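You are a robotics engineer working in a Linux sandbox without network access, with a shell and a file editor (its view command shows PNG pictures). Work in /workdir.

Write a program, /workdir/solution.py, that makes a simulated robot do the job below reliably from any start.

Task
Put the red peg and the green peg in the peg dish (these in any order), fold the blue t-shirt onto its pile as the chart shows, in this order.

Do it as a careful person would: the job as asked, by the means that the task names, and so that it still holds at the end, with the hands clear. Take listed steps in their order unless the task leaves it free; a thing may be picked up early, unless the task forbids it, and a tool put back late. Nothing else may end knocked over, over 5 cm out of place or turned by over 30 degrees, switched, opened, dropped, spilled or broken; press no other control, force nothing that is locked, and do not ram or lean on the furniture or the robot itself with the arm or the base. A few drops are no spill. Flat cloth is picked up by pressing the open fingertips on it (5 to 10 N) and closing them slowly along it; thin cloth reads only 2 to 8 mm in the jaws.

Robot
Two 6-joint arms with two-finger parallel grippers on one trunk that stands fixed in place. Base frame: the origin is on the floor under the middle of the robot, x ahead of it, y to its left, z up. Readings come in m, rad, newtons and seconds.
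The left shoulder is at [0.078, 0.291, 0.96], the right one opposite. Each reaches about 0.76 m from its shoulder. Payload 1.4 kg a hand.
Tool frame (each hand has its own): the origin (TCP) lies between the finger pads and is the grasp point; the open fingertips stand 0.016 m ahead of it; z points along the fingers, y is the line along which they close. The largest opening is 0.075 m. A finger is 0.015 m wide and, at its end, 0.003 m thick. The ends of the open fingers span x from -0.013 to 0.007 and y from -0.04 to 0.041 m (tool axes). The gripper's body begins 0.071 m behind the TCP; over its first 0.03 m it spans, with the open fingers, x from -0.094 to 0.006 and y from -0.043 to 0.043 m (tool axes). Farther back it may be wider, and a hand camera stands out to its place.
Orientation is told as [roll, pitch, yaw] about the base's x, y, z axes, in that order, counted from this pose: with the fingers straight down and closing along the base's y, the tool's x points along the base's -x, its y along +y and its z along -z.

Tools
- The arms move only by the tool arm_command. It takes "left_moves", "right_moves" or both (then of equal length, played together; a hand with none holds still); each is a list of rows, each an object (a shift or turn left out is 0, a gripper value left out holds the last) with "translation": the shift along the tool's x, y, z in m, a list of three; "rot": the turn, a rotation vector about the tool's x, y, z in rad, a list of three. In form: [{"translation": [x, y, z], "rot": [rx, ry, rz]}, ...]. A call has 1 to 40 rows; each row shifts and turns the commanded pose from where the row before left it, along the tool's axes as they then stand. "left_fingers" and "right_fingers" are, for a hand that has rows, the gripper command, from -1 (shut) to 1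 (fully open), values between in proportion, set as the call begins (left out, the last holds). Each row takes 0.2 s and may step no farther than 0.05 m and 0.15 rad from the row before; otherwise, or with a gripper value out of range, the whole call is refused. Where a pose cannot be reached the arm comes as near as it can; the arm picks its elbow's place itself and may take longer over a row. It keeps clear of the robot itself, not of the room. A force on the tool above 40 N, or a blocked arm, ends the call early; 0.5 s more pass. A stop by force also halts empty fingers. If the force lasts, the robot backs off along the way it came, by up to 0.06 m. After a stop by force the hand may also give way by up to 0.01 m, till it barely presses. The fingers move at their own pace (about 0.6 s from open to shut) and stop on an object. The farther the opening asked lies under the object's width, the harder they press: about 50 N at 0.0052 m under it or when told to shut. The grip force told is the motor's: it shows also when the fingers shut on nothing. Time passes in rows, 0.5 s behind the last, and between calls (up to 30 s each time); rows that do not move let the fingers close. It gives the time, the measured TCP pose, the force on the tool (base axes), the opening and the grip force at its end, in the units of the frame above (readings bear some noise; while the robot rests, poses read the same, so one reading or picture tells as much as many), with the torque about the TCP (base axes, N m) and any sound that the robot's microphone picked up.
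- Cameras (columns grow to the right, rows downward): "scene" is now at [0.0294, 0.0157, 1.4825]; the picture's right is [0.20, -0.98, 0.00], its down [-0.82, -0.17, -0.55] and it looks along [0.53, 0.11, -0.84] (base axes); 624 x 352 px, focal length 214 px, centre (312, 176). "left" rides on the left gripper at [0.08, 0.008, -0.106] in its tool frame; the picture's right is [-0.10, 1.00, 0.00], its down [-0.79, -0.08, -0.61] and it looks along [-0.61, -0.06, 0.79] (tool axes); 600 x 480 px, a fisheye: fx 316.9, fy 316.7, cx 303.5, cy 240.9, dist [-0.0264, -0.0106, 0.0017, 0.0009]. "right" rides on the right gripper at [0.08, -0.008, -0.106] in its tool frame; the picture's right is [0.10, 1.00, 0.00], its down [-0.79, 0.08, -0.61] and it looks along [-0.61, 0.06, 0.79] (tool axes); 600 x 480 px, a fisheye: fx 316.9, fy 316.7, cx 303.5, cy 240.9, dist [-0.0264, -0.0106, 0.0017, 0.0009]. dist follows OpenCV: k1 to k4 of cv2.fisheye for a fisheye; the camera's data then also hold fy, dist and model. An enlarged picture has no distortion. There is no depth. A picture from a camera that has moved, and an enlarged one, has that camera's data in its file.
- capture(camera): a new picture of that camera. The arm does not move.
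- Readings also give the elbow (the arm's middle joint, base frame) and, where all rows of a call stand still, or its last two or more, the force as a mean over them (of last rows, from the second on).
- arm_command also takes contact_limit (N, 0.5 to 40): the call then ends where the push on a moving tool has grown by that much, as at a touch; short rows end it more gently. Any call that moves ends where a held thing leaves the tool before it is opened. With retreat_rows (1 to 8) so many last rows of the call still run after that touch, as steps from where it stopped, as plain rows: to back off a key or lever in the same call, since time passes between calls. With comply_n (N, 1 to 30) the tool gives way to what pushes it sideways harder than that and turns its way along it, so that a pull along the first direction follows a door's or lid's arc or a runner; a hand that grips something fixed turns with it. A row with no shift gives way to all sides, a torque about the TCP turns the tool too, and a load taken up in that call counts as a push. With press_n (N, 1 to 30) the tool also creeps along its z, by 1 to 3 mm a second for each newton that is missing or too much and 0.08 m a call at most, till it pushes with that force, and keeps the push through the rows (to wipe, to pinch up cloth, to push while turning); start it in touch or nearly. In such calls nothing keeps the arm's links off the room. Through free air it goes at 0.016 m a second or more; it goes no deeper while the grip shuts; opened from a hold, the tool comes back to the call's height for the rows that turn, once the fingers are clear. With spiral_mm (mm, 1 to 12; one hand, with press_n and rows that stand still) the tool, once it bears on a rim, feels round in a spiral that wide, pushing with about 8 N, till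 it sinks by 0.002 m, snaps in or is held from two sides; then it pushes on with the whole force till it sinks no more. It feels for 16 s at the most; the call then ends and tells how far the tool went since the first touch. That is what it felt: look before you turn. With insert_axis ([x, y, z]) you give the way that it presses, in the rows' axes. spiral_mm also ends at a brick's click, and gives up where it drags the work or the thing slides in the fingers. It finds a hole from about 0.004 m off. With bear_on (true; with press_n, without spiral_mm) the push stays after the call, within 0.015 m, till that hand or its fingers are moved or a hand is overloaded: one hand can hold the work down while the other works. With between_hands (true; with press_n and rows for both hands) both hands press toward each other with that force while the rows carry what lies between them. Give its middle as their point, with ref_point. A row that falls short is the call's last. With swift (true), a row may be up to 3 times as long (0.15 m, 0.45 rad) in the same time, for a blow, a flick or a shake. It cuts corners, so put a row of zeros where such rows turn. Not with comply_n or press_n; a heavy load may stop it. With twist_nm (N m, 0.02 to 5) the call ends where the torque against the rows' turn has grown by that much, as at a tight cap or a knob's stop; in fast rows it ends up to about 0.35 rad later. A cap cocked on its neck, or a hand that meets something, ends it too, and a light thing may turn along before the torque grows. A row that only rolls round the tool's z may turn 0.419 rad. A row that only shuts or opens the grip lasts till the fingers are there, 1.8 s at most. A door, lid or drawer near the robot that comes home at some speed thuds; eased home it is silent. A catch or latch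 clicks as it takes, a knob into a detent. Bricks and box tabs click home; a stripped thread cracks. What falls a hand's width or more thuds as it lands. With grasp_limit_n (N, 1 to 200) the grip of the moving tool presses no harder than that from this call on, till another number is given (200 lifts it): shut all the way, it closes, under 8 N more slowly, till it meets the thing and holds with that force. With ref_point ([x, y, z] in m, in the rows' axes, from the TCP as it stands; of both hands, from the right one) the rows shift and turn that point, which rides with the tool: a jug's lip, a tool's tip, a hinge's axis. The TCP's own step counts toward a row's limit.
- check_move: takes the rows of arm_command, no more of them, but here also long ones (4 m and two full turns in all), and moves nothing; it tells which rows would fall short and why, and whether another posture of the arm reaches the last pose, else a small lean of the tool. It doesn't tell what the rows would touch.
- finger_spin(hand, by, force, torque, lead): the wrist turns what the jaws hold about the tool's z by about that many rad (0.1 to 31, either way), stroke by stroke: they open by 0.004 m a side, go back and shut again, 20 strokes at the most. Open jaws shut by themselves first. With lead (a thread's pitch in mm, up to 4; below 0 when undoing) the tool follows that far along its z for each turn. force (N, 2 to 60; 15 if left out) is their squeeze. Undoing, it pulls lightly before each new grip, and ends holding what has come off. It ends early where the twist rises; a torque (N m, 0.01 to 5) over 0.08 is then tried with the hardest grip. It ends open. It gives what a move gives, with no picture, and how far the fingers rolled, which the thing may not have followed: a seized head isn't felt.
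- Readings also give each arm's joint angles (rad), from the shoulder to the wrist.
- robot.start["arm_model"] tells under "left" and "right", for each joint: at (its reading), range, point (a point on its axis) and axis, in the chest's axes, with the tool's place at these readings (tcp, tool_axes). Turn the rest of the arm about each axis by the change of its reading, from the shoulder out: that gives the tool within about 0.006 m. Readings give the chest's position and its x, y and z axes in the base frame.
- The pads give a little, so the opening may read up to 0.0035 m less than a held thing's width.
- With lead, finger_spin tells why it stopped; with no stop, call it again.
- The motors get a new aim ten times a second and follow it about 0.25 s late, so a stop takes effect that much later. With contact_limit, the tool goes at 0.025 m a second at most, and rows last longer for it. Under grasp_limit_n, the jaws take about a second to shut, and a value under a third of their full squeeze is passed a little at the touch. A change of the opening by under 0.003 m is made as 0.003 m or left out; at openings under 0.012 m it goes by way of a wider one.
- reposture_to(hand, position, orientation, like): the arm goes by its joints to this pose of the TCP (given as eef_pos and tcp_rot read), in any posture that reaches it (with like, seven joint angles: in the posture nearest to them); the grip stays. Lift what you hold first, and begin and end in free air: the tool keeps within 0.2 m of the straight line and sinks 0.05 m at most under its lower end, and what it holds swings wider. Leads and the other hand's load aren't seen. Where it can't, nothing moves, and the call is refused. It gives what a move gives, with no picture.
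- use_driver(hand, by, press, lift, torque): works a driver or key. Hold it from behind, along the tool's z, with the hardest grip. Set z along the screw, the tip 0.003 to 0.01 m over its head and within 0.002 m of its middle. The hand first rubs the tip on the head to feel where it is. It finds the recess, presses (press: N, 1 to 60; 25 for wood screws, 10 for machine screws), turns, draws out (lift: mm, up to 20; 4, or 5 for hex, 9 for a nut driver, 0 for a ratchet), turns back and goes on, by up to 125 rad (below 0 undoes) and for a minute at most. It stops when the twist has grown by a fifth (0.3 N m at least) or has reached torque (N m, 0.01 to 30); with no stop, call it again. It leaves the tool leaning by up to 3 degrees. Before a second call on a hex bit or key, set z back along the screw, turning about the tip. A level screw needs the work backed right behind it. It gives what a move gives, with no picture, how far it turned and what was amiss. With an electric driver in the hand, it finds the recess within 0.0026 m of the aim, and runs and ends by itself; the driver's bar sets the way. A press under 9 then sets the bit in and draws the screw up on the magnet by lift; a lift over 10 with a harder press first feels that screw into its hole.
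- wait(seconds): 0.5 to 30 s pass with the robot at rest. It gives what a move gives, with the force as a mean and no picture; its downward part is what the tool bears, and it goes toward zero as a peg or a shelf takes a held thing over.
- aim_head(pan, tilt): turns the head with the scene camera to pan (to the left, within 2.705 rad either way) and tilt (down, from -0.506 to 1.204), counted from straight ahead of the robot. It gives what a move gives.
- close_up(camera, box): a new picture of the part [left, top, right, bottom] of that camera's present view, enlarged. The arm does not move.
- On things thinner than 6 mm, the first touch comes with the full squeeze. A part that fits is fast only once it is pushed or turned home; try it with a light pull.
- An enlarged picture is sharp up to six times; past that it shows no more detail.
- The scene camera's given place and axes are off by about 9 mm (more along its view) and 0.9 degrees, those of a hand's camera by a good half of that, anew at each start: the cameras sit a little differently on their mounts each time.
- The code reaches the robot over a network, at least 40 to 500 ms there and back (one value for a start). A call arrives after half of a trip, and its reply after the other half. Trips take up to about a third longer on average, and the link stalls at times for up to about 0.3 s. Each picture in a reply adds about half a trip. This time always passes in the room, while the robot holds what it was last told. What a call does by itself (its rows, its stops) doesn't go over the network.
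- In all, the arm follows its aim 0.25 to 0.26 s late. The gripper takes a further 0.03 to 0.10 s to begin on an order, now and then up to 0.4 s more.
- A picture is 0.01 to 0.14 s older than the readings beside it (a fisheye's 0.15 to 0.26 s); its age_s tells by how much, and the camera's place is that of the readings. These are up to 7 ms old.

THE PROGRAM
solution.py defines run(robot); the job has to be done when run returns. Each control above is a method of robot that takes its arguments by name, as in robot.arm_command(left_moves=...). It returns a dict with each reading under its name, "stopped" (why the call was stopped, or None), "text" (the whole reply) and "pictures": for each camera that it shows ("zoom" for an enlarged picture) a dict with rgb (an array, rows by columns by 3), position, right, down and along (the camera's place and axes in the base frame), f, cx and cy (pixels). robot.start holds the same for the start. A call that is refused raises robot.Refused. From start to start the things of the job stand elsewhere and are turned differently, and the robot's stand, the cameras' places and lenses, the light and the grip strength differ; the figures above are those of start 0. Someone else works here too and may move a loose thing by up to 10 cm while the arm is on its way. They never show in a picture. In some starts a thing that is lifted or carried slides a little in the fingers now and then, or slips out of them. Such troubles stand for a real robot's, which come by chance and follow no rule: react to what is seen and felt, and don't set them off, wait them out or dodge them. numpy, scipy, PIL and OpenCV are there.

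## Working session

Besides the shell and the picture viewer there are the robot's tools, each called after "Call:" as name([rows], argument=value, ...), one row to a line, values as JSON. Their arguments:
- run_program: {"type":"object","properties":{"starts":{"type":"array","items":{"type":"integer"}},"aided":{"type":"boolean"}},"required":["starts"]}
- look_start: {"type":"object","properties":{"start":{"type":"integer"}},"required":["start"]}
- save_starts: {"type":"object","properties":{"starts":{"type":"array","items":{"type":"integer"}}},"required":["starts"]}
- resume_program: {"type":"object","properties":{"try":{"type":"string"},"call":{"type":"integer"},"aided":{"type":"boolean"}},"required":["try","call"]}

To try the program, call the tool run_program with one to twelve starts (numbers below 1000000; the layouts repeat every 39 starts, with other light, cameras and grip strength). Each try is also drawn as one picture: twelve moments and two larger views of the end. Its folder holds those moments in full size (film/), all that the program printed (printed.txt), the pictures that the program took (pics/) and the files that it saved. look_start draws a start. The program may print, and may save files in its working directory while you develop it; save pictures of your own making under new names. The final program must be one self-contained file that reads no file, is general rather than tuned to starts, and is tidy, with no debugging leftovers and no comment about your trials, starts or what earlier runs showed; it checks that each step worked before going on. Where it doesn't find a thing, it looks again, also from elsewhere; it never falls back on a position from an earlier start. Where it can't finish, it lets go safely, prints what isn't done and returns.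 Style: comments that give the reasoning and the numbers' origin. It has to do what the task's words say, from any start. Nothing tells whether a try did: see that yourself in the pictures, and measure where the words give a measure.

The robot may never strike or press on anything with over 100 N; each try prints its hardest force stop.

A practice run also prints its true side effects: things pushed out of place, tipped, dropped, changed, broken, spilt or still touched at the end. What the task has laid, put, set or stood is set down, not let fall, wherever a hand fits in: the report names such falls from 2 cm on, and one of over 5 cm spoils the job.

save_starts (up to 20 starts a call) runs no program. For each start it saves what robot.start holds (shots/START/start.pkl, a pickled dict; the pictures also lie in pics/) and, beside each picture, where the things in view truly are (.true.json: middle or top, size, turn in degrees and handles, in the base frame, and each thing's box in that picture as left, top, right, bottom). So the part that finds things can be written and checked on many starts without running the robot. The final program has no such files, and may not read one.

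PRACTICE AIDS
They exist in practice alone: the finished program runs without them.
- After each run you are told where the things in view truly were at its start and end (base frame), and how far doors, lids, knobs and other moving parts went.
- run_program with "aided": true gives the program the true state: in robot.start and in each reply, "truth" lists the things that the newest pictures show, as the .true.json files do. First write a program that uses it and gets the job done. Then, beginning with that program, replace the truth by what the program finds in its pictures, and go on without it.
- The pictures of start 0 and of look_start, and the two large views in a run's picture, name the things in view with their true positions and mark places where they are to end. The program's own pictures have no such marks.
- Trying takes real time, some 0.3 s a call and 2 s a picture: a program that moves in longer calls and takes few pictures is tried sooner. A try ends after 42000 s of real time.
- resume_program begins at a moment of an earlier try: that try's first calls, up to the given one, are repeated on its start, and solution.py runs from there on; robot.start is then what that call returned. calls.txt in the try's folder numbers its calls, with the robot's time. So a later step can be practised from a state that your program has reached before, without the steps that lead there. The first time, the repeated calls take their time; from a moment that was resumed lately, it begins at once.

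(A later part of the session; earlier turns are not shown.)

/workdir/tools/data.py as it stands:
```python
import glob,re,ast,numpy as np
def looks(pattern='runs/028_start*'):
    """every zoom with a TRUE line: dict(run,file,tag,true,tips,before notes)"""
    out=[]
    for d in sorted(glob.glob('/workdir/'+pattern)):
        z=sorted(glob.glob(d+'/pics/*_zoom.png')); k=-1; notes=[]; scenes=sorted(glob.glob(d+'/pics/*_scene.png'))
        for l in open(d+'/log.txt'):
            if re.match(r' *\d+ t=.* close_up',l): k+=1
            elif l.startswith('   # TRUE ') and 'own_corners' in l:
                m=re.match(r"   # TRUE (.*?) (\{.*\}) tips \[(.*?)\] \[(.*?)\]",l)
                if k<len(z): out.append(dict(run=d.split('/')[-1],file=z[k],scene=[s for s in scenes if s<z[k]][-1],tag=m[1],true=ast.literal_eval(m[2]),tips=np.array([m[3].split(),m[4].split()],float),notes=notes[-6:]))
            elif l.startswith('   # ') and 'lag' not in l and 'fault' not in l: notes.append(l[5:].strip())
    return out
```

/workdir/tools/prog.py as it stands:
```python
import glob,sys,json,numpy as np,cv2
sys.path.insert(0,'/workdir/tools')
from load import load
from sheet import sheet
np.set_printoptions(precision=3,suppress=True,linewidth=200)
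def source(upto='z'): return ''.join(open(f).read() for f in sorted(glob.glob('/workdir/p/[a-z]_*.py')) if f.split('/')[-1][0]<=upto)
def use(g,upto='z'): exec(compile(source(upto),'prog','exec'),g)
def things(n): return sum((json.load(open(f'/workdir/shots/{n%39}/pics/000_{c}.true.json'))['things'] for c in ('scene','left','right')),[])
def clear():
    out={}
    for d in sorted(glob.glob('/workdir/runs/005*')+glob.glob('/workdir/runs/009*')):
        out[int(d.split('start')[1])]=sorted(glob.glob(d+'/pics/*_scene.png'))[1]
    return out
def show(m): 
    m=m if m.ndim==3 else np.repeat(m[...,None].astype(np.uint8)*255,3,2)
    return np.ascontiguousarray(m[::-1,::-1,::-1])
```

```bash
cd /workdir; cat p/i_fold.py p/j_run.py e.py tools/dev.py; cat rep.sh emu.sh
```

```text
# ---------------------------------------------------------------- folding the shirt
INSET = 0.017           # pinches lie this far inside an edge, so that both fingertips are on the cloth
BENDS = 0.048           # the bend at a fold and that under the fingers take up this much of a flap


def fold_over(body, ways, thickness, wipe, lean, turning):
    """Carry what the hands hold over an arc, by {hand: vector}, and let it go on cloth of some thickness.

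    The ridge in the fingers stays upright while the flap turns over, so the edge ends curled back.
    To keep that curl plain and open, the fingers lean back, and the turning hands take on the
    mirror image of their grips.
    """
    arc = np.array([[0.04, 0, 0.5], [0.16, 0, 0.9], [0.4, 0, 1], [0.7, 0.3, 0.95], [0.92, 0.7, 0.5], [1, 1, 0]])
    stops = {hand: at_height(body.tip(hand)[:2] + arc[:, :1] * way,
                             TABLE + 0.005 + arc[:, 1:] @ [thickness, np.clip(0.35 * length(way), 0.04, 0.11)])
             for hand, way in ways.items()}
    spins = [2 * wrap(bearing(ways[hand]) - bearing(body.pinched[hand][:, 1]), np.pi) * (hand in turning) for hand in BOTH]
    carry(body, stops, 0.2, np.outer(lean * arc[:, 0], unit(ways[LEFT])), np.clip(spins, -1.3, 1.3))
    look(body, 'folded'); peek(body, BOTH)  #dev
    let_go(body, BOTH, wipe * unit(ways[LEFT]))
    body.park()


def fold_far_side(body, stage):
    """Fold the far side in by its hem corner and its sleeve, as far out on that as the hand reaches."""
    lie = Lie(stage.shirt(), stage)
    if not lie.neat:
        raise Slip('the shirt does not lie flat')
    sleeve_hand = 1 - lie.hem_hand
    corner = chord(lie.cloth, lie.at(0.12, 0.2), lie.up)[0] + 0.022 * lie.up
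    corner = chord(lie.cloth, corner, lie.out)[1] - INSET * lie.out
    spots = [lie.at(out, up) for out, up in np.linspace([0.245, 0.305], [0.18, 0.335], 8)]
    spots = [within(lie.cloth, spot, 0.02 * (k == 0)) for k, spot in enumerate(spots)]
    sleeve = next((spot for spot in spots if length(spot + body.offset(sleeve_hand) - WAIST[sleeve_hand, :2]) < PINCH_REACH + 0.012), spots[-1])
    points = pinch(body, lie.cloth, {lie.hem_hand: (corner, bearing(lie.out), 0.4),
                                     sleeve_hand: (sleeve, bearing(lie.out) + 0.6 * SIDE[sleeve_hand], 0.5)})
    fold_over(body, {hand: (BENDS - 2 * ((point - lie.fold) @ lie.inward - FOLDED_WIDTH)) * lie.inward
                     for hand, point in points.items()}, 0.012, 0.08, 0.5, BOTH)
    return lie


def lower_corners(cloth, up):
    """Picks at the two corners of the end opposite to up, the one nearer to the robot first,
    each with the side on which it lies; then the way up, the width and the length."""
    middle, up, wide, long = box_of(cloth, up)
    aside = across(up) * np.sign(across(up) @ middle)
    sides = chord(cloth, middle - (long / 2 - 0.035) * up, aside) + np.outer([INSET, -INSET], aside)
    corners = [chord(cloth, side, up)[0] + INSET * up for side in sides]
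    note('box', middle, np.degrees(bearing(up)), 'size', wide, long, 'fill', area(cloth) / wide / long, 'widths', np.array([length(np.diff(chord(cloth, middle + a * long * up, aside), axis=0))[0] for a in (-0.42, -0.2, 0, 0.2, 0.38)]))  #dev
    return corners, np.sign(across(up) @ aside) * np.array([-1, 1]), middle, up, wide, long


def fold_hem_up(body, stage, lie):
    """Fold the hem of the strip up to the shoulders; the hand that has to reach across takes the near corner."""
    cloth = stage.shirt(0.008)
    corners, sides, middle, up, wide, long = lower_corners(cloth, lie.up)
    if abs(wide - FOLDED_WIDTH) > TOLERANCE or abs(long - SHIRT_LENGTH) > 2 * TOLERANCE:
        raise Slip('the sides are not folded in neatly')
    hands = (1 - lie.hem_hand, lie.hem_hand)
    points = pinch(body, cloth, {hand: (corner, bearing(up) - 0.6 * side, 0.4) for hand, corner, side in zip(hands, corners, sides)},
                   TABLE + 0.006)
    # The next pinch draws some of the upper half round the fold, so that is made 0.01 m too near the neck.
    fold = long / 2 - (FOLDED_LENGTH - 0.01)
    fold_over(body, {hand: (2 * (fold - (points[hand] - middle) @ up) - BENDS) * up + 0.004 * side * across(up)
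                     for hand, side in zip(hands, sides)}, 0.022, 0.07, 0.0, [lie.hem_hand])
    return up


def fetch_pile(stage, package):
    """Draw the pile to where both hands reach all its corners, as near to its own place as can be."""
    pile, free = stage.pile, np.minimum(distance_to(package | stage.dish.map | stage.table.chart), stage.table.depth + 0.05)

    def cost(middle, angle):
        gap = sample(free, placed(pile.border[::4], middle, angle)).min(-1)
        total = (0.05 * pile.from_home(middle, angle) + beyond(middle[..., 0] - pile.home[0][0] - 0.02)
                 + beyond(0.035 - gap) + 3 * beyond(0.012 - gap))
        for hand in BOTH:
            far, near = np.moveaxis(placed(np.array([[0.125, 0.075], [-0.095, 0.075]]) * [1, SIDE[hand]], middle, angle), -2, 0)
            total += (0.4 * beyond(length(far - WAIST[hand, :2]) - 0.64) + 0.4 * beyond(length(near - WAIST[hand, :2]) - 0.52)
                      + beyond(0.3 - near[..., 0]))
        return total

    pile.beside = package
    pile.locate()
    pile.drag(cost)
    pile.beside = np.zeros(MAP_SHAPE, bool)


def lay_on_pile(body, pile, ends, hung):
    """Lay the hanging package down from the collar on, till the hands with its fold are at {hand: place}."""
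    collar = heading(pile.angle)
    stops = np.array([[hung + 0.01, hung + 0.005, 0], [hung - 0.015, hung - 0.025, 0], [0.055, 0.5 * hung - 0.015, 0.1],
                      [0.012, 0.03, 0.35], [0.0, 0.014, 0.4]])
    with body.room.touching('pile'):
        carry(body, {hand: at_height(ends[hand] + stops[:, :1] * collar, PILE_TOP + stops[:, 1]) for hand in BOTH},
              0.15, -stops[:, 2:] * collar)
        look(body, 'package laid'); peek(body, BOTH)  #dev
        let_go(body, BOTH, -0.045 * collar)
    pile.top = PILE_TOP + 0.025
    body.room.put('pile', pile.map, pile.top)
    body.park()


def put_on_pile(body, stage, up):
    """Hang the folded shirt up by its fold and lay it on the pile from the collar on, which turns it over."""
    pile = stage.pile
    cloth = stage.shirt(0.012)
    corners, sides, middle, up, wide, long = lower_corners(cloth, up)
    if abs(wide - FOLDED_WIDTH) > TOLERANCE or abs(long - FOLDED_LENGTH) > 1.5 * TOLERANCE:
        raise Slip('the hem is not folded up neatly')
    fetch_pile(stage, cloth)
    collar, cloth = heading(pile.angle), cloth | pile.map
    # The corner on the left of the way up ends on the right of the way to the collar.
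    hands = [RIGHT if side > 0 else LEFT for side in sides]
    near_edge = pile.middle - (FOLDED_LENGTH / 2 - 0.016) * collar
    spots = {hand: near_edge + SIDE[hand] * (wide / 2 - INSET) * across(collar) for hand in BOTH}
    with body.room.touching('pile'):
        hover(body, cloth, {hand: (spots[hand], pile.angle, 0.7) for hand in BOTH}, PILE_TOP - 0.012, 0.05, 0.85)
    shifts = [offsets[-1] for offsets in body.offsets]
    points = pinch(body, cloth, {hand: (corner, bearing(up) - 0.25 * side, 0.55) for hand, corner, side in zip(hands, corners, sides)},
                   TABLE + 0.012, [(at_height(spots[hand], PILE_TOP), pile.angle + np.pi - bearing(up)) for hand in BOTH])
    note('fold reads', body.opening(LEFT), body.opening(RIGHT))  #dev
    hung = long - INSET + 0.008
    ends = {hand: near_edge + shifts[hand] + (0.004 * SIDE[hand] - (points[hand] - middle) @ across(up)) * across(collar)
            for hand in BOTH}
    carry(body, {hand: [at_height(points[hand] + body.offsets[hand][-1] + 0.03 * up, TABLE + 0.1),
                        at_height(points[hand] + body.offsets[hand][-1] + 0.14 * up, PILE_TOP + hung + 0.02),
                        at_height(ends[hand] + (hung + 0.015) * collar, PILE_TOP + hung + 0.03)] for hand in BOTH}, 0.2)
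    look(body, 'package hung'); peek(body, BOTH)  #dev
    lay_on_pile(body, pile, ends, hung)
    body.scene(pile.middle + 0.17 * heading(np.arange(8) * np.pi / 4)); tell(body, 'ON PILE'); note('pile was', pile.middle, np.degrees(pile.angle))  #dev


def with_retry(step, body, stage, *more):
    """Each step first checks how the shirt lies, so one that slipped can simply be begun again."""
    for last in (False, True):
        try:
            return step(body, stage, *more)
        except Slip as slip:
            note('SLIP', slip)  #dev
            put_down(body, stage)
            if last:
                raise


def fold_shirt(body, stage):
    for _ in range(ATTEMPTS):
        stage.clear()
        spread_out(body, stage)
        with contextlib.suppress(Slip):
            lie = with_retry(fold_far_side, body, stage)
            up = with_retry(fold_hem_up, body, stage, lie)
            return with_retry(put_on_pile, body, stage, up)
    raise Trouble('the shirt is not folded')


# ---------------------------------------------------------------- the job
def run(robot):
    body, stage, left_to_do = Body(robot), None, ['the pegs into the dish', 'the shirt onto its pile']
    try:
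        table = Table(body)
        put_pegs(body, table)
        del left_to_do[0]
        stage = Stage(body, table)
        fold_shirt(body, stage)
        del left_to_do[0]
    except (Trouble, robot.Refused) as trouble:
        print(f'Not done: {" and ".join(left_to_do)}, since {trouble}.')
        note(_tb.format_exc())  #dev
    try:
        if stage:
            put_down(body, stage)
            stage.restore()
        body.park()
    except (Trouble, robot.Refused) as trouble:
        print(f'Not done: tidying up, since {trouble}.')
        note(_tb.format_exc())  #dev
    note('ALL DONE', left_to_do); slabs(body)  #dev


ROUNDS, PEEK, CAP, ATTEMPTS = (3 if "EMU" in globals() else 12), False, 125, 2
def zoom(body, pile, tag):
    body.park(); body.scene(pile.middle + 0.17 * heading(np.arange(8) * np.pi / 4)); tell(body, tag); slabs(body)
_far = fold_far_side
def fold_far_side(*a):
    globals().update(PEEK=True, CAP=150); return _far(*a)
_restore = Stage.restore
def _restore2(stage):
    body, pile = stage.body, stage.pile
    _restore(stage); zoom(body, pile, 'restored')
    if pile.top == PILE_TOP: return
    body.room.touched = 'pile'
    for spot in placed(np.array([[0.05, 0.04], [0.05, -0.04], [-0.05, -0.04], [-0.05, 0.04]]), pile.middle, pile.angle):
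        tip = at_height(spot + body.offset(RIGHT), PILE_TOP + 0.018)
        q = grips(body.room, RIGHT, tip, pile.angle, 1.5, 0.3)[1][0]
        body.transit({RIGHT: shifted(RIGHT, q, 0.05 * UP)}, opening=FULL_OPENING); peek(body, [RIGHT])
        body.press({RIGHT: tip}, 6.0); body.lead({RIGHT: [tip + 0.05 * UP]})
    zoom(body, pile, 'patted')
def main(robot):
    emu = "EMU" in globals(); flat = _os.environ.get('FLAT')
    if not flat and robot.start.get('t', 9) is not None and robot.start.get('t', 9) < 1: return _run(robot)
    if emu:
        for k, p in enumerate(EMU.pegs): p[0][:2] = np.array(EMU.L['dish'][:2]) + [0, 0.04 * k - 0.02]
    body = resumed(robot); table = Table(body); stage = Stage(body, table)
    if emu and flat:
        globals().update(TOLERANCE=0.06, ROUNDS=5)
        stage.clear(); EMU.cl.place(stage.at(0.01), bearing(int(flat) * stage.along), False); EMU.cl.settle(0.2)
    if not emu: stage.clear = lambda: None; globals().update(TOLERANCE=0.05, ROUNDS=3, CAP=75, ATTEMPTS=1)
    fold_shirt(body, stage); slabs(body); _restore2(stage); note('ALL DONE')
# ---- development only
import time as _time, builtins as _b, pickle as _pk, traceback as _tb
np.set_printoptions(precision=3, suppress=True, linewidth=220)
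_log = open('log.txt', 'w')
_T0 = _time.time(); CAP = 55; import os as _os, re as _re; START = int(_re.findall(r'\d+', _os.getcwd())[-1])
def note(*a): _b.print('   #', *[round(float(x), 4) if isinstance(x, (float, np.floating)) else x for x in a], file=_log, flush=True)
def dump(name, img): cv2.imwrite(name + '.png', img)
class Spy:
    def __init__(s, r): s.r = r; s.start = r.start; s.Refused = r.Refused; s.n = 0; s.body = None; s.truth = r.start.get('truth'); s.cpu = _time.process_time()
    def __getattr__(s, name):
        def call(**kw):
            if _time.time() - _T0 > CAP * 60: raise TimeoutError('dev cap')
            t = _time.time(); cpu = _time.process_time() - s.cpu; r = getattr(s.r, name)(**kw); s.n += 1; s.truth = r.get('truth', s.truth)
            hs = [h for h in HANDS if h + '_moves' in kw and h + '_eef_pos' in r]
            msg = f"{s.n:3d} t={r.get('t')} cpu {cpu:.1f} real {_time.time() - t:.0f} {name} " + ' '.join(f'{k}={len(v) if "moves" in k else round(v, 2) if isinstance(v, float) else v}' for k, v in kw.items())
            for h in hs: msg += f"\n      {h[0]} p={np.array(r[h + '_eef_pos'])} F={r[h + '_contact_force']} w={r[h + '_gripper_width']}"
            for l in r['text'].split('\n'):
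                if l and not l.startswith(('t:', 'chest', 'head', 'left_', 'right_', 'left joints allow', 'right joints allow', 'stops so far')) and name not in ('capture', 'close_up'): msg += '\n      !! ' + l[:600]
            _b.print(msg, file=_log, flush=True); s.cpu = _time.process_time(); return r
        return call
def true(body, name='blue t-shirt'):
    return next((t for t in body.robot.truth or [] if t['name'] == name and 'centre' in t), None)
_send0 = Body._send
def _send1(s, path, hands, opening, **o):
    ok = _send0(s, path, hands, opening, **o)
    note('lag mm', *[((s.pose(h)[0] - forward(h, s.aim[h])[0]) * 1000).round(0) for h in hands], 'mrad', *[((s.aim[h] - s.joints()[h]) * 1000).round(0) for h in hands]); return ok
Body._send = _send1
_run = run
def run(robot):
    try: main(Spy(robot))
    except Exception: note(_tb.format_exc())
def look(body, tag):
    p = np.array([body.tip(h) for h in BOTH if np.abs(body.aim[h] - PARK[h]).max() > 0.2]); m = p.mean(0)
    c = body.wide.pixels(m - UP * max(m[2] - TABLE - 0.04, 0) / 2 + [0.04, 0, 0]); r = np.array([110, 62]) * (1.4 if m[2] > 1.05 else 1.0)
    body.robot.close_up(camera='scene', box=np.clip([c - r, c + r], 0, [624, 352]).astype(int).ravel().tolist()); tell(body, tag)
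def tell(body, tag):
    t = true(body); note('TRUE', tag, t and {k: t.get(k) for k in ('own_corners', 'neck', 'lies_open', 'top_z', 'size', 'centre', 'yaw')}, 'tips', body.tip(0), body.tip(1))
PEEK = False
def peek(body, hands):
    if PEEK:
        for h in hands: body.robot.capture(camera=HANDS[h])
def resumed(robot):
    robot.start = dict(robot.start); robot.start['pictures'] = {h: robot.capture(camera=h)['pictures'][h] for h in HANDS}
    return Body(robot)
def slabs(body): note('TRUE', [(t['name'][:6], t['centre'], t.get('yaw', t.get('turn_deg'))) for t in body.robot.truth or [] if t['name'] in ('folded blue t-shirt', 'peg dish') and 'centre' in t])
#!/bin/bash
# rep.sh dir... : sheet of zooms + key notes
cd /workdir; F=""; for d in "$@"; do [ -d $d/pics ] && F="$F $(ls $d/pics/*zoom.png)" || F="$F $(ls $d/*zoom.png)"; echo "== $d"; grep -h "^ *[0-9]* t=.*close_up\|# lie\|SLIP\|# box\|# stage\|DONE\|# ROUND\|# hung\|Error\|Trouble\|# drag goal\|# push\|!! .*[Ss]top" $d/log.txt | grep -v "note(" | sed 's/   # //; s/ t=None.*//' | tr '\n' '|' | cut -c1-${W:-2500}; echo; done
rm -f view/a.png; python tools/sheet.py view/a.png ${C:-6} ${S:-0.36} $F
#!/bin/bash
# two at a time
cd /workdir; export OMP_NUM_THREADS=1 OPENBLAS_NUM_THREADS=1; cp solution.py /tmp/sol_$$.py; export SOL=/tmp/sol_$$.py
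printf '%s\n' "$@" | xargs -P2 -n1 python sim/emu.py 2>&1
```

```bash
cd /workdir; cat /tmp/g.py; echo ------; cat /tmp/h.py; echo -----; PYTHONPATH=tools:/tmp python /tmp/h.py 2>&1 | tail -60; cat tools/dry.py; cat /tmp/sub.py
```

```text
import sys,pickle,time; sys.path.insert(0,'/workdir/tools')
from prog import *
note=lambda *a:None
use(globals(),'h')
D=pickle.load(open('/tmp/seen.pkl','rb'))
def un(b): return np.unpackbits(b)[:550*900].reshape(MAP_SHAPE)>0
tiles=[]
for i,e in enumerate(D):
    held=[h for h in BOTH if e['tips'][h,0]>0.2]
    if len(held)!=1 or e['tips'][held[0],0]>0.34 or not e['run'].startswith('028'): continue
    h=held[0]; c=un(e['cloth']); v=View(load(e['file']))
    border=outline(grown(grown(c,-0.007),0.007)); w=border@unit(np.array([1,0.3*SIDE[h]])); k=np.argmax(ndimage.uniform_filter1d(w,5,mode='wrap')); tip=border[k]
    way=unit(e['tips'][h,:2]-tip); inward=-SIDE[h]*across(way)*-1
    inward*=np.sign(inward@(MAP_POINTS[c].mean(0)-tip))
    pts=tip+np.linspace(0.08,0.15,8)[:,None,None]*way+np.linspace(0.015,0.035,5)[:,None]*inward
    warm,light=v.on_level(TABLE,v.warmth,v.light,points=pts)
    bare=((warm>0.12)&(light>np.log(70))).mean(); cl=(sample(c.astype(float),pts)>0.5).mean()
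    C=np.array(e['true']['own_corners'])[:,:2]; typ=np.argmin(length(C-tip)); ht=np.argmin(length(C-e['tips'][h,:2]))
    img=np.ascontiguousarray(e['rgb'][::-1,::-1,::-1])
    px=lambda p:tuple(int(x) for x in (379-((p[1]-MAP_ORIGIN[1])/CELL-260),289-((p[0]-MAP_ORIGIN[0])/CELL-130)))
    for p in pts.reshape(-1,2): cv2.circle(img,px(p),1,(0,0,255),-1)
    way_along=np.r_[0,np.cumsum(length(np.diff(np.roll(border,-k,0)[::int(-SIDE[h])][::3],axis=0)))]
    sh=np.roll(border,-k,0)[::int(-SIDE[h])][::3][np.searchsorted(way_along,0.16)]
    cv2.circle(img,px(within(c,sh)),5,(0,255,255),2)
    for p,col in zip([*C,e['true']['neck'][:2]],[(0,255,0)]*2+[(255,0,255)]*2+[(255,255,255)]): cv2.circle(img,px(p),3,col,-1)
    cv2.putText(img,f"{i} bare {bare:.2f} cl {cl:.2f}",(60,40),0,0.7,(0,0,0),2)
    tiles.append(cv2.resize(img[15:265,40:340],None,fx=0.74,fy=0.74,interpolation=cv2.INTER_AREA))
    print(i,'tip',['hem','hem','slv','slv'][typ],'holder',['hem','hem','slv','slv'][ht],round(bare,2),round(cl,2))
while len(tiles)%6: tiles.append(0*tiles[0])
cv2.imwrite('view/a.png',np.vstack([np.hstack(tiles[k:k+6]) for k in range(0,len(tiles),6)]))
------
import sys; sys.path.insert(0,'/workdir/tools')
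from data import *
np.set_printoptions(precision=2,suppress=True,linewidth=200)
for e in looks():
    if e['tag']!='hung': continue
    n=[x for x in e['notes'] if x.startswith('hung')][-1].split()
    C=np.array(e['true']['own_corners']+[e['true']['neck']]); T=e['tips']; held=[h for h in (0,1) if T[h,0]>0.2]
    z=T[held,2].mean()
    who=[f"{'LR'[h]}:{['hemA','hemB','slvB','slvA','neck'][np.argmin(np.linalg.norm(C-T[h],axis=1))]} {np.linalg.norm(C-T[h],axis=1).min():.2f}" for h in held]
    lo=C[np.argmin(C[:,2])]
    print(e['run'][9:].ljust(3),e['file'][-12:-9],'meas',n[1].ljust(5),'med',n[3].ljust(5),'spread',n[-1].ljust(6),'drops',z-C[:,2],'curl %.3f'%(lo[0]-T[held,0].mean()),'along %.2f'%((lo[1]-T[1,1])/(T[0,1]-T[1,1])),*who)
-----
13  225 meas 0.426 med 0.338 spread 0.2764 drops [ 0.27  0.   -0.02  0.43  0.23] curl -0.001 along 0.26 L:hemB 0.01 R:slvB 0.02
13  245 meas 0.434 med 0.294 spread 0.3359 drops [0.03 0.22 0.39 0.02 0.19] curl -0.035 along 0.52 L:hemA 0.05 R:slvA 0.03
13  259 meas 0.386 med 0.138 spread 0.0    drops [0.01 0.12 0.36 0.28 0.33] curl 0.073 along 0.90 L:hemA 0.02
13  270 meas 0.302 med 0.146 spread 0.418  drops [ 0.01  0.12 -0.01  0.23  0.15] curl -0.073 along 0.55 L:hemA 0.03 R:slvB 0.04
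2   055 meas 0.566 med 0.566 spread 0.0    drops [0.29 0.45 0.44 0.04 0.22] curl -0.056 along 1.08 L:slvA 0.05
2   070 meas 0.294 med 0.202 spread 0.4515 drops [0.16 0.   0.29 0.04 0.21] curl -0.012 along 0.29 L:slvA 0.06 R:hemB 0.02
2   089 meas 0.482 med 0.278 spread 0.3615 drops [0.27 0.01 0.02 0.41 0.25] curl -0.050 along 0.57 L:slvB 0.02 R:hemB 0.01
2   109 meas 0.446 med 0.274 spread 0.3527 drops [-0.01  0.24  0.42  0.03  0.23] curl -0.041 along 0.53 L:slvA 0.03 R:hemA 0.01
2   130 meas 0.402 med 0.264 spread 0.3646 drops [0.23 0.02 0.07 0.36 0.13] curl -0.041 along 0.70 L:slvB 0.08 R:hemB 0.02
2   145 meas 0.278 med 0.238 spread 0.0    drops [0.39 0.31 0.08 0.24 0.02] curl 0.001 along 0.94 L:neck 0.03
2   157 meas 0.174 med 0.118 spread 0.4214 drops [0.   0.01 0.09 0.22 0.03] curl 0.040 along 0.57 L:neck 0.03 R:hemA 0.02
2   173 meas 0.398 med 0.258 spread 0.3523 drops [-0.01  0.03  0.36  0.    0.25] curl -0.033 along 0.21 L:slvA 0.02 R:hemA 0.02
2   189 meas 0.498 med 0.406 spread 0.2055 drops [ 0.46  0.33 -0.01  0.31  0.05] curl -0.038 along 0.65 L:neck 0.06 R:slvB 0.02
2   208 meas 0.378 med 0.26  spread 0.2898 drops [ 0.22  0.08 -0.01  0.4   0.19] curl -0.015 along 0.25 L:hemB 0.08 R:slvB 0.07
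2   222 meas 0.554 med 0.4   spread 0.0    drops [0.32 0.45 0.36 0.04 0.13] curl -0.075 along 0.13 R:slvA 0.05
2   236 meas 0.294 med 0.122 spread 0.4601 drops [0.18 0.05 0.28 0.05 0.14] curl -0.027 along 0.58 L:hemB 0.05 R:slvA 0.05
24  054 meas 0.506 med 0.482 spread 0.0    drops [0.36 0.34 0.16 0.22 0.02] curl -0.045 along 0.83 L:neck 0.02
24  072 meas 0.238 med 0.136 spread 0.4577 drops [0.01 0.23 0.16 0.18 0.03] curl -0.025 along 0.40 L:neck 0.03 R:hemA 0.01
24  091 meas 0.45  med 0.402 spread 0.2859 drops [-0.   -0.01  0.3   0.32  0.4 ] curl -0.034 along 0.52 L:hemB 0.02 R:hemA 0.01
24  110 meas 0.434 med 0.32  spread 0.2647 drops [-0.    0.26  0.41  0.04  0.16] curl -0.035 along 0.80 L:slvA 0.04 R:hemA 0.03
30  053 meas 0.374 med 0.242 spread 0.0    drops [0.34 0.33 0.17 0.22 0.02] curl -0.005 along 0.80 L:neck 0.03
30  066 meas 0.25  med 0.162 spread 0.4221 drops [0.01 0.23 0.2  0.16 0.04] curl -0.015 along 0.27 L:neck 0.04 R:hemA 0.03
30  084 meas 0.43  med 0.402 spread 0.2847 drops [-0.01  0.01  0.35  0.31  0.4 ] curl 0.000 along 0.37 L:hemB 0.02 R:hemA 0.02
30  120 meas 0.39  med 0.29  spread 0.3952 drops [-0.02  0.24  0.34  0.13  0.08] curl -0.043 along 0.86 L:neck 0.08 R:hemA 0.03
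5   051 meas 0.562 med 0.56  spread 0.0    drops [0.29 0.45 0.45 0.   0.23] curl -0.040 along 1.08 L:slvA 0.02
5   066 meas 0.294 med 0.212 spread 0.4258 drops [ 0.19  0.02  0.29 -0.    0.21] curl -0.004 along 0.30 L:slvA 0.02 R:hemB 0.03
5   085 meas 0.498 med 0.324 spread 0.3384 drops [0.27 0.   0.   0.43 0.25] curl -0.033 along 0.56 L:slvB 0.02 R:hemB 0.03
5   105 meas 0.426 med 0.294 spread 0.3498 drops [-0.    0.26  0.38  0.06  0.13] curl -0.034 along 0.82 L:slvA 0.09 R:hemA 0.02
5   123 meas 0.474 med 0.334 spread 0.3605 drops [ 0.24  0.07 -0.01  0.42  0.24] curl -0.020 along 0.50 L:slvB 0.01 R:hemB 0.06
5   139 meas 0.482 med 0.126 spread 0.0    drops [0.37 0.28 0.04 0.19 0.01] curl -0.071 along 0.90 L:neck 0.01
5   153 meas 0.126 med 0.106 spread 0.4491 drops [0.02 0.06 0.01 0.16 0.  ] curl 0.045 along 0.59 L:neck 0.01 R:hemA 0.04
5   169 meas 0.502 med 0.294 spread 0.3414 drops [0.01 0.24 0.43 0.01 0.25] curl -0.044 along 0.48 L:slvA 0.01 R:hemA 0.03
5   187 meas 0.35  med 0.278 spread 0.3526 drops [ 0.    0.1   0.36 -0.    0.21] curl -0.003 along 0.28 L:slvA 0.02 R:hemA 0.01
5   205 meas 0.45  med 0.248 spread 0.4026 drops [0.   0.09 0.02 0.31 0.25] curl -0.105 along 0.33 L:slvB 0.02 R:hemA 0.01
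5   222 meas 0.45  med 0.316 spread 0.3837 drops [ 0.07  0.08 -0.01  0.37  0.23] curl -0.056 along 0.29 L:slvB 0.01 R:hemA 0.08
5   236 meas 0.362 med 0.082 spread 0.0    drops [0.05 0.07 0.33 0.32 0.4 ] curl 0.004 along 0.25 R:hemA 0.06
8   065 meas 0.53  med 0.422 spread 0.0    drops [0.15 0.32 0.36 0.02 0.18] curl -0.030 along 0.95 L:slvA 0.08
8   088 meas 0.294 med 0.162 spread 0.3708 drops [ 0.14  0.01  0.27 -0.03  0.17] curl -0.005 along 0.36 L:slvA 0.09 R:hemB 0.02
8   106 meas 0.494 med 0.322 spread 0.3461 drops [ 0.25  0.02 -0.03  0.4   0.22] curl -0.034 along 0.51 L:slvB 0.04 R:hemB 0.02
8   127 meas 0.41  med 0.286 spread 0.389  drops [0.05 0.21 0.33 0.04 0.1 ] curl -0.051 along 0.74 L:slvA 0.07 R:hemA 0.06
8   146 meas 0.478 med 0.27  spread 0.3769 drops [ 0.2   0.06 -0.04  0.35  0.15] curl -0.071 along 0.62 L:slvB 0.07 R:hemB 0.07
8   160 meas 0.314 med 0.07  spread 0.0    drops [0.01 0.03 0.29 0.27 0.36] curl -0.024 along 0.08 R:hemA 0.02
8   172 meas 0.266 med 0.114 spread 0.3894 drops [-0.    0.02  0.03  0.24  0.09] curl -0.024 along 0.37 L:slvB 0.05 R:hemA 0.01
8   188 meas 0.45  med 0.41  spread 0.3669 drops [ 0.33  0.3  -0.02 -0.01  0.  ] curl -0.028 along 0.19 L:slvB 0.08 R:slvA 0.02
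8   205 meas 0.45  med 0.398 spread 0.2549 drops [-0.    0.    0.31  0.33  0.39] curl 0.034 along 0.69 L:hemB 0.02 R:hemA 0.02
8   226 meas 0.506 med 0.374 spread 0.3005 drops [-0.01  0.25  0.35  0.02  0.12] curl -0.090 along 0.86 L:slvA 0.02 R:hemA 0.01
8   244 meas 0.554 med 0.47  spread 0.0    drops [0.01 0.27 0.47 0.3  0.37] curl -0.025 along -0.01 R:hemA 0.01
8   258 meas 0.31  med 0.146 spread 0.4301 drops [ 0.    0.12 -0.03  0.2   0.08] curl -0.084 along 0.41 L:slvB 0.03 R:hemA 0.01
9   058 meas 0.358 med 0.17  spread 0.0    drops [ 0.32  0.3   0.13  0.17 -0.02] curl 0.008 along 0.86 L:neck 0.03
9   072 meas 0.198 med 0.158 spread 0.4047 drops [ 0.1   0.17  0.15  0.19 -0.01] curl 0.037 along 0.71 L:neck 0.02 R:hemA 0.10
9   090 meas 0.47  med 0.26  spread 0.377  drops [ 0.07  0.18  0.38 -0.01  0.23] curl -0.034 along 0.36 L:slvA 0.03 R:hemA 0.09
9   108 meas 0.382 med 0.296 spread 0.3643 drops [ 0.07  0.04  0.37 -0.03  0.22] curl -0.016 along 0.32 L:slvA 0.03 R:hemB 0.04
9   125 meas 0.506 med 0.41  spread 0.2002 drops [0.42 0.34 0.   0.28 0.03] curl -0.068 along 0.98 L:neck 0.03 R:slvB 0.01
9   141 meas 0.466 med 0.366 spread 0.0    drops [-0.02  0.13  0.34  0.29  0.32] curl 0.034 along 0.88 L:hemA 0.02
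9   154 meas 0.326 med 0.162 spread 0.4155 drops [-0.    0.13  0.07  0.26  0.13] curl -0.048 along 0.63 L:hemA 0.01 R:slvB 0.07
9   171 meas 0.386 med 0.366 spread 0.38   drops [ 0.31  0.27  0.03 -0.03  0.04] curl -0.032 along 0.82 L:slvA 0.03 R:slvB 0.06
9   187 meas 0.446 med 0.41  spread 0.266  drops [-0.03 -0.01  0.35  0.32  0.39] curl 0.012 along 0.55 L:hemA 0.03 R:hemB 0.01
9   208 meas 0.49  med 0.376 spread 0.27   drops [ 0.28  0.01 -0.02  0.42  0.2 ] curl -0.032 along 0.59 L:slvB 0.03 R:hemB 0.05
9   223 meas 0.314 med 0.16  spread 0.0    drops [ 0.09 -0.01  0.23  0.2   0.24] curl -0.046 along 0.08 R:hemB 0.02
9   236 meas 0.218 med 0.164 spread 0.3254 drops [ 0.1  -0.01  0.07  0.23  0.1 ] curl 0.021 along 0.17 L:slvB 0.10 R:hemB 0.03
# kinematics only: the folding steps on ideal cloth maps
import sys,pickle,types; sys.path.insert(0,'/workdir/tools'); import prog, numpy as np
G={}; prog.use(G,'y'); globals().update({k:v for k,v in G.items() if not k.startswith('__')})
LOG=[]
def note(*a): LOG.append(a)
for k in ('look','tell','peek'): G[k]=lambda *a,**k:None
G['note']=note; G['seen_shift']=lambda *a:np.zeros(2)
LAY=pickle.load(open('/workdir/sim/layouts.pkl','rb'))
class Dry(Body):
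    def __init__(s):
        s.room=Room(); s.aim=PARK.copy(); s.offsets=([np.zeros(2)],[np.zeros(2)]); s.pinched=[DOWN,DOWN]; s.w=[0.075,0.075]; s.paths=[]
    def pose(s,h): return forward(h,s.aim[h])[:2]
    def joints(s): return s.aim.copy()
    def opening(s,h): return s.w[h] or 0.004
    def force(s,h): return np.array([0,0,6.0])
    def play(s,path,hands,speed=0,opening=None,**o):
        s.paths.append(np.array(path)); 
        for h in hands: s.aim[h]=path[-1][h]
        return True
    def fingers(s,hands,opening,**o):
        for h in hands: s.w[h]=opening
    def press(s,targets,force,opening=None):
        s.lead({h:p+np.outer([0.025,0.012,0],UP) for h,p in targets.items()})
    def hand_view(s,h): return None
    def scene(s,r=None): return None
def rect(m,a,size): return polygon(placed(CORNERS*size,np.array(m[:2],float),a))
class DBox(Box):
    def locate(s):
        s.map=s.cover=rect(s.middle,s.angle,s.size); s.body.room.put(s.name,s.map,s.top)
    def drag(s,cost):
        s.middle,s.angle=s.best_pose(cost); note('drag',s.middle,np.degrees(s.angle),float(cost(s.middle,s.angle))); s.locate()
    def push(s,cost,free): s.drag(cost)
def world(n):
    L=LAY[n]; b=Dry(); t=types.SimpleNamespace(); a,d=L['front']; t.depth=MAP_POINTS@heading(a)-d; c=L['chart']
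    t.chart=rect(np.array(c[:2])+0.05*heading(c[2]),c[2],np.array([0.12,0.42])); b.room.put('chart',t.chart,TABLE+0.27)
    t.dish=rect(L['dish'],L['dish'][2],DISH_SIZE); G['Box']=DBox
    G['find_pile']=lambda b,t:DBox(b,'pile',None,PILE_SIZE,PILE_TOP,np.array(L['pile'][:2]),wrap(L['pile'][2]+np.pi/2))
    st=Stage(b,t); st.shirt=lambda h=0:st.cloth; st.cloth=np.zeros(MAP_SHAPE,bool); st.clear(); return b,st
def shape(st,hem_hand,skew,pts,shift=0.0):
    out=heading(bearing(st.out)+skew); up=-SIDE[hem_hand]*across(out); o=st.at(shift+0.008,min(0.03,np.sqrt(0.56**2-(st.middle[0]-0.135)**2)-0.48)*SIDE[hem_hand])-0.197*up
    return polygon([o+a*out+b*up for a,b in pts])
HALF=[tuple(p) for p in PATTERN]+[(0,0.40),(-0.052,0.423),(-0.091,0.40),(-0.091,0)]
STRIP=[(0.091,0),(0.091,0.40),(0.052,0.423),(0,0.40),(-0.052,0.423),(-0.091,0.40),(-0.091,0)]
PACK=[(0.091,0.205),(0.091,0.42),(-0.091,0.42),(-0.091,0.205)]
def step(b,f):
    LOG.clear(); b.aim=PARK.copy()
    b.refusal=''
    try: f(); r=''
    except Trouble as e: r=str(e)
    fl=[a[1] for a in LOG if 'fault' in a[0]]
    return ' '.join(f'{1000*x:.0f}' if x>0.006 else '.' for x in fl)+' '+r
def run(n,hem,skew,which='tfhp'):
    skew=skew*SIDE[hem]
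    b,st=world(n); G['hanging']=lambda *a:(0.3,0.3,True); out=[]
    lie=Lie(shape(st,hem,skew,HALF),st)
    if 't' in which: out.append(step(b,lambda:turn_over(b,st,lie)))
    st.cloth=lie.cloth
    if 'f' in which: out.append(step(b,lambda:fold_far_side(b,st)))
    st.cloth=shape(st,hem,skew,STRIP)
    if 'h' in which: out.append(step(b,lambda:fold_hem_up(b,st,lie)))
    st.cloth=shape(st,hem,skew,PACK)
    if 'p' in which: out.append(step(b,lambda:put_on_pile(b,st,lie.up))); out.append(str([a[1:] for a in LOG if a[0]=='drag']))
    return f'{n} x {st.middle[0]:.2f} y {st.middle[1]:.2f} a {bearing(st.out):.1f} hem {hem} skew {skew}: '+' | '.join(out)
if __name__=='__main__':
    from multiprocessing import Pool
    jobs=[(int(n),h,s,sys.argv[1]) for n in sys.argv[3:] for h in (0,1) for s in eval(sys.argv[2])]
    for r in Pool(2).starmap(run,jobs): print(r)
def sub(f,a,b,n=1):
    f='/workdir/'+f
    s=open(f).read(); assert a in s,(f,a); open(f,'w').write(s.replace(a,b) if n==0 else s.replace(a,b,n))
```

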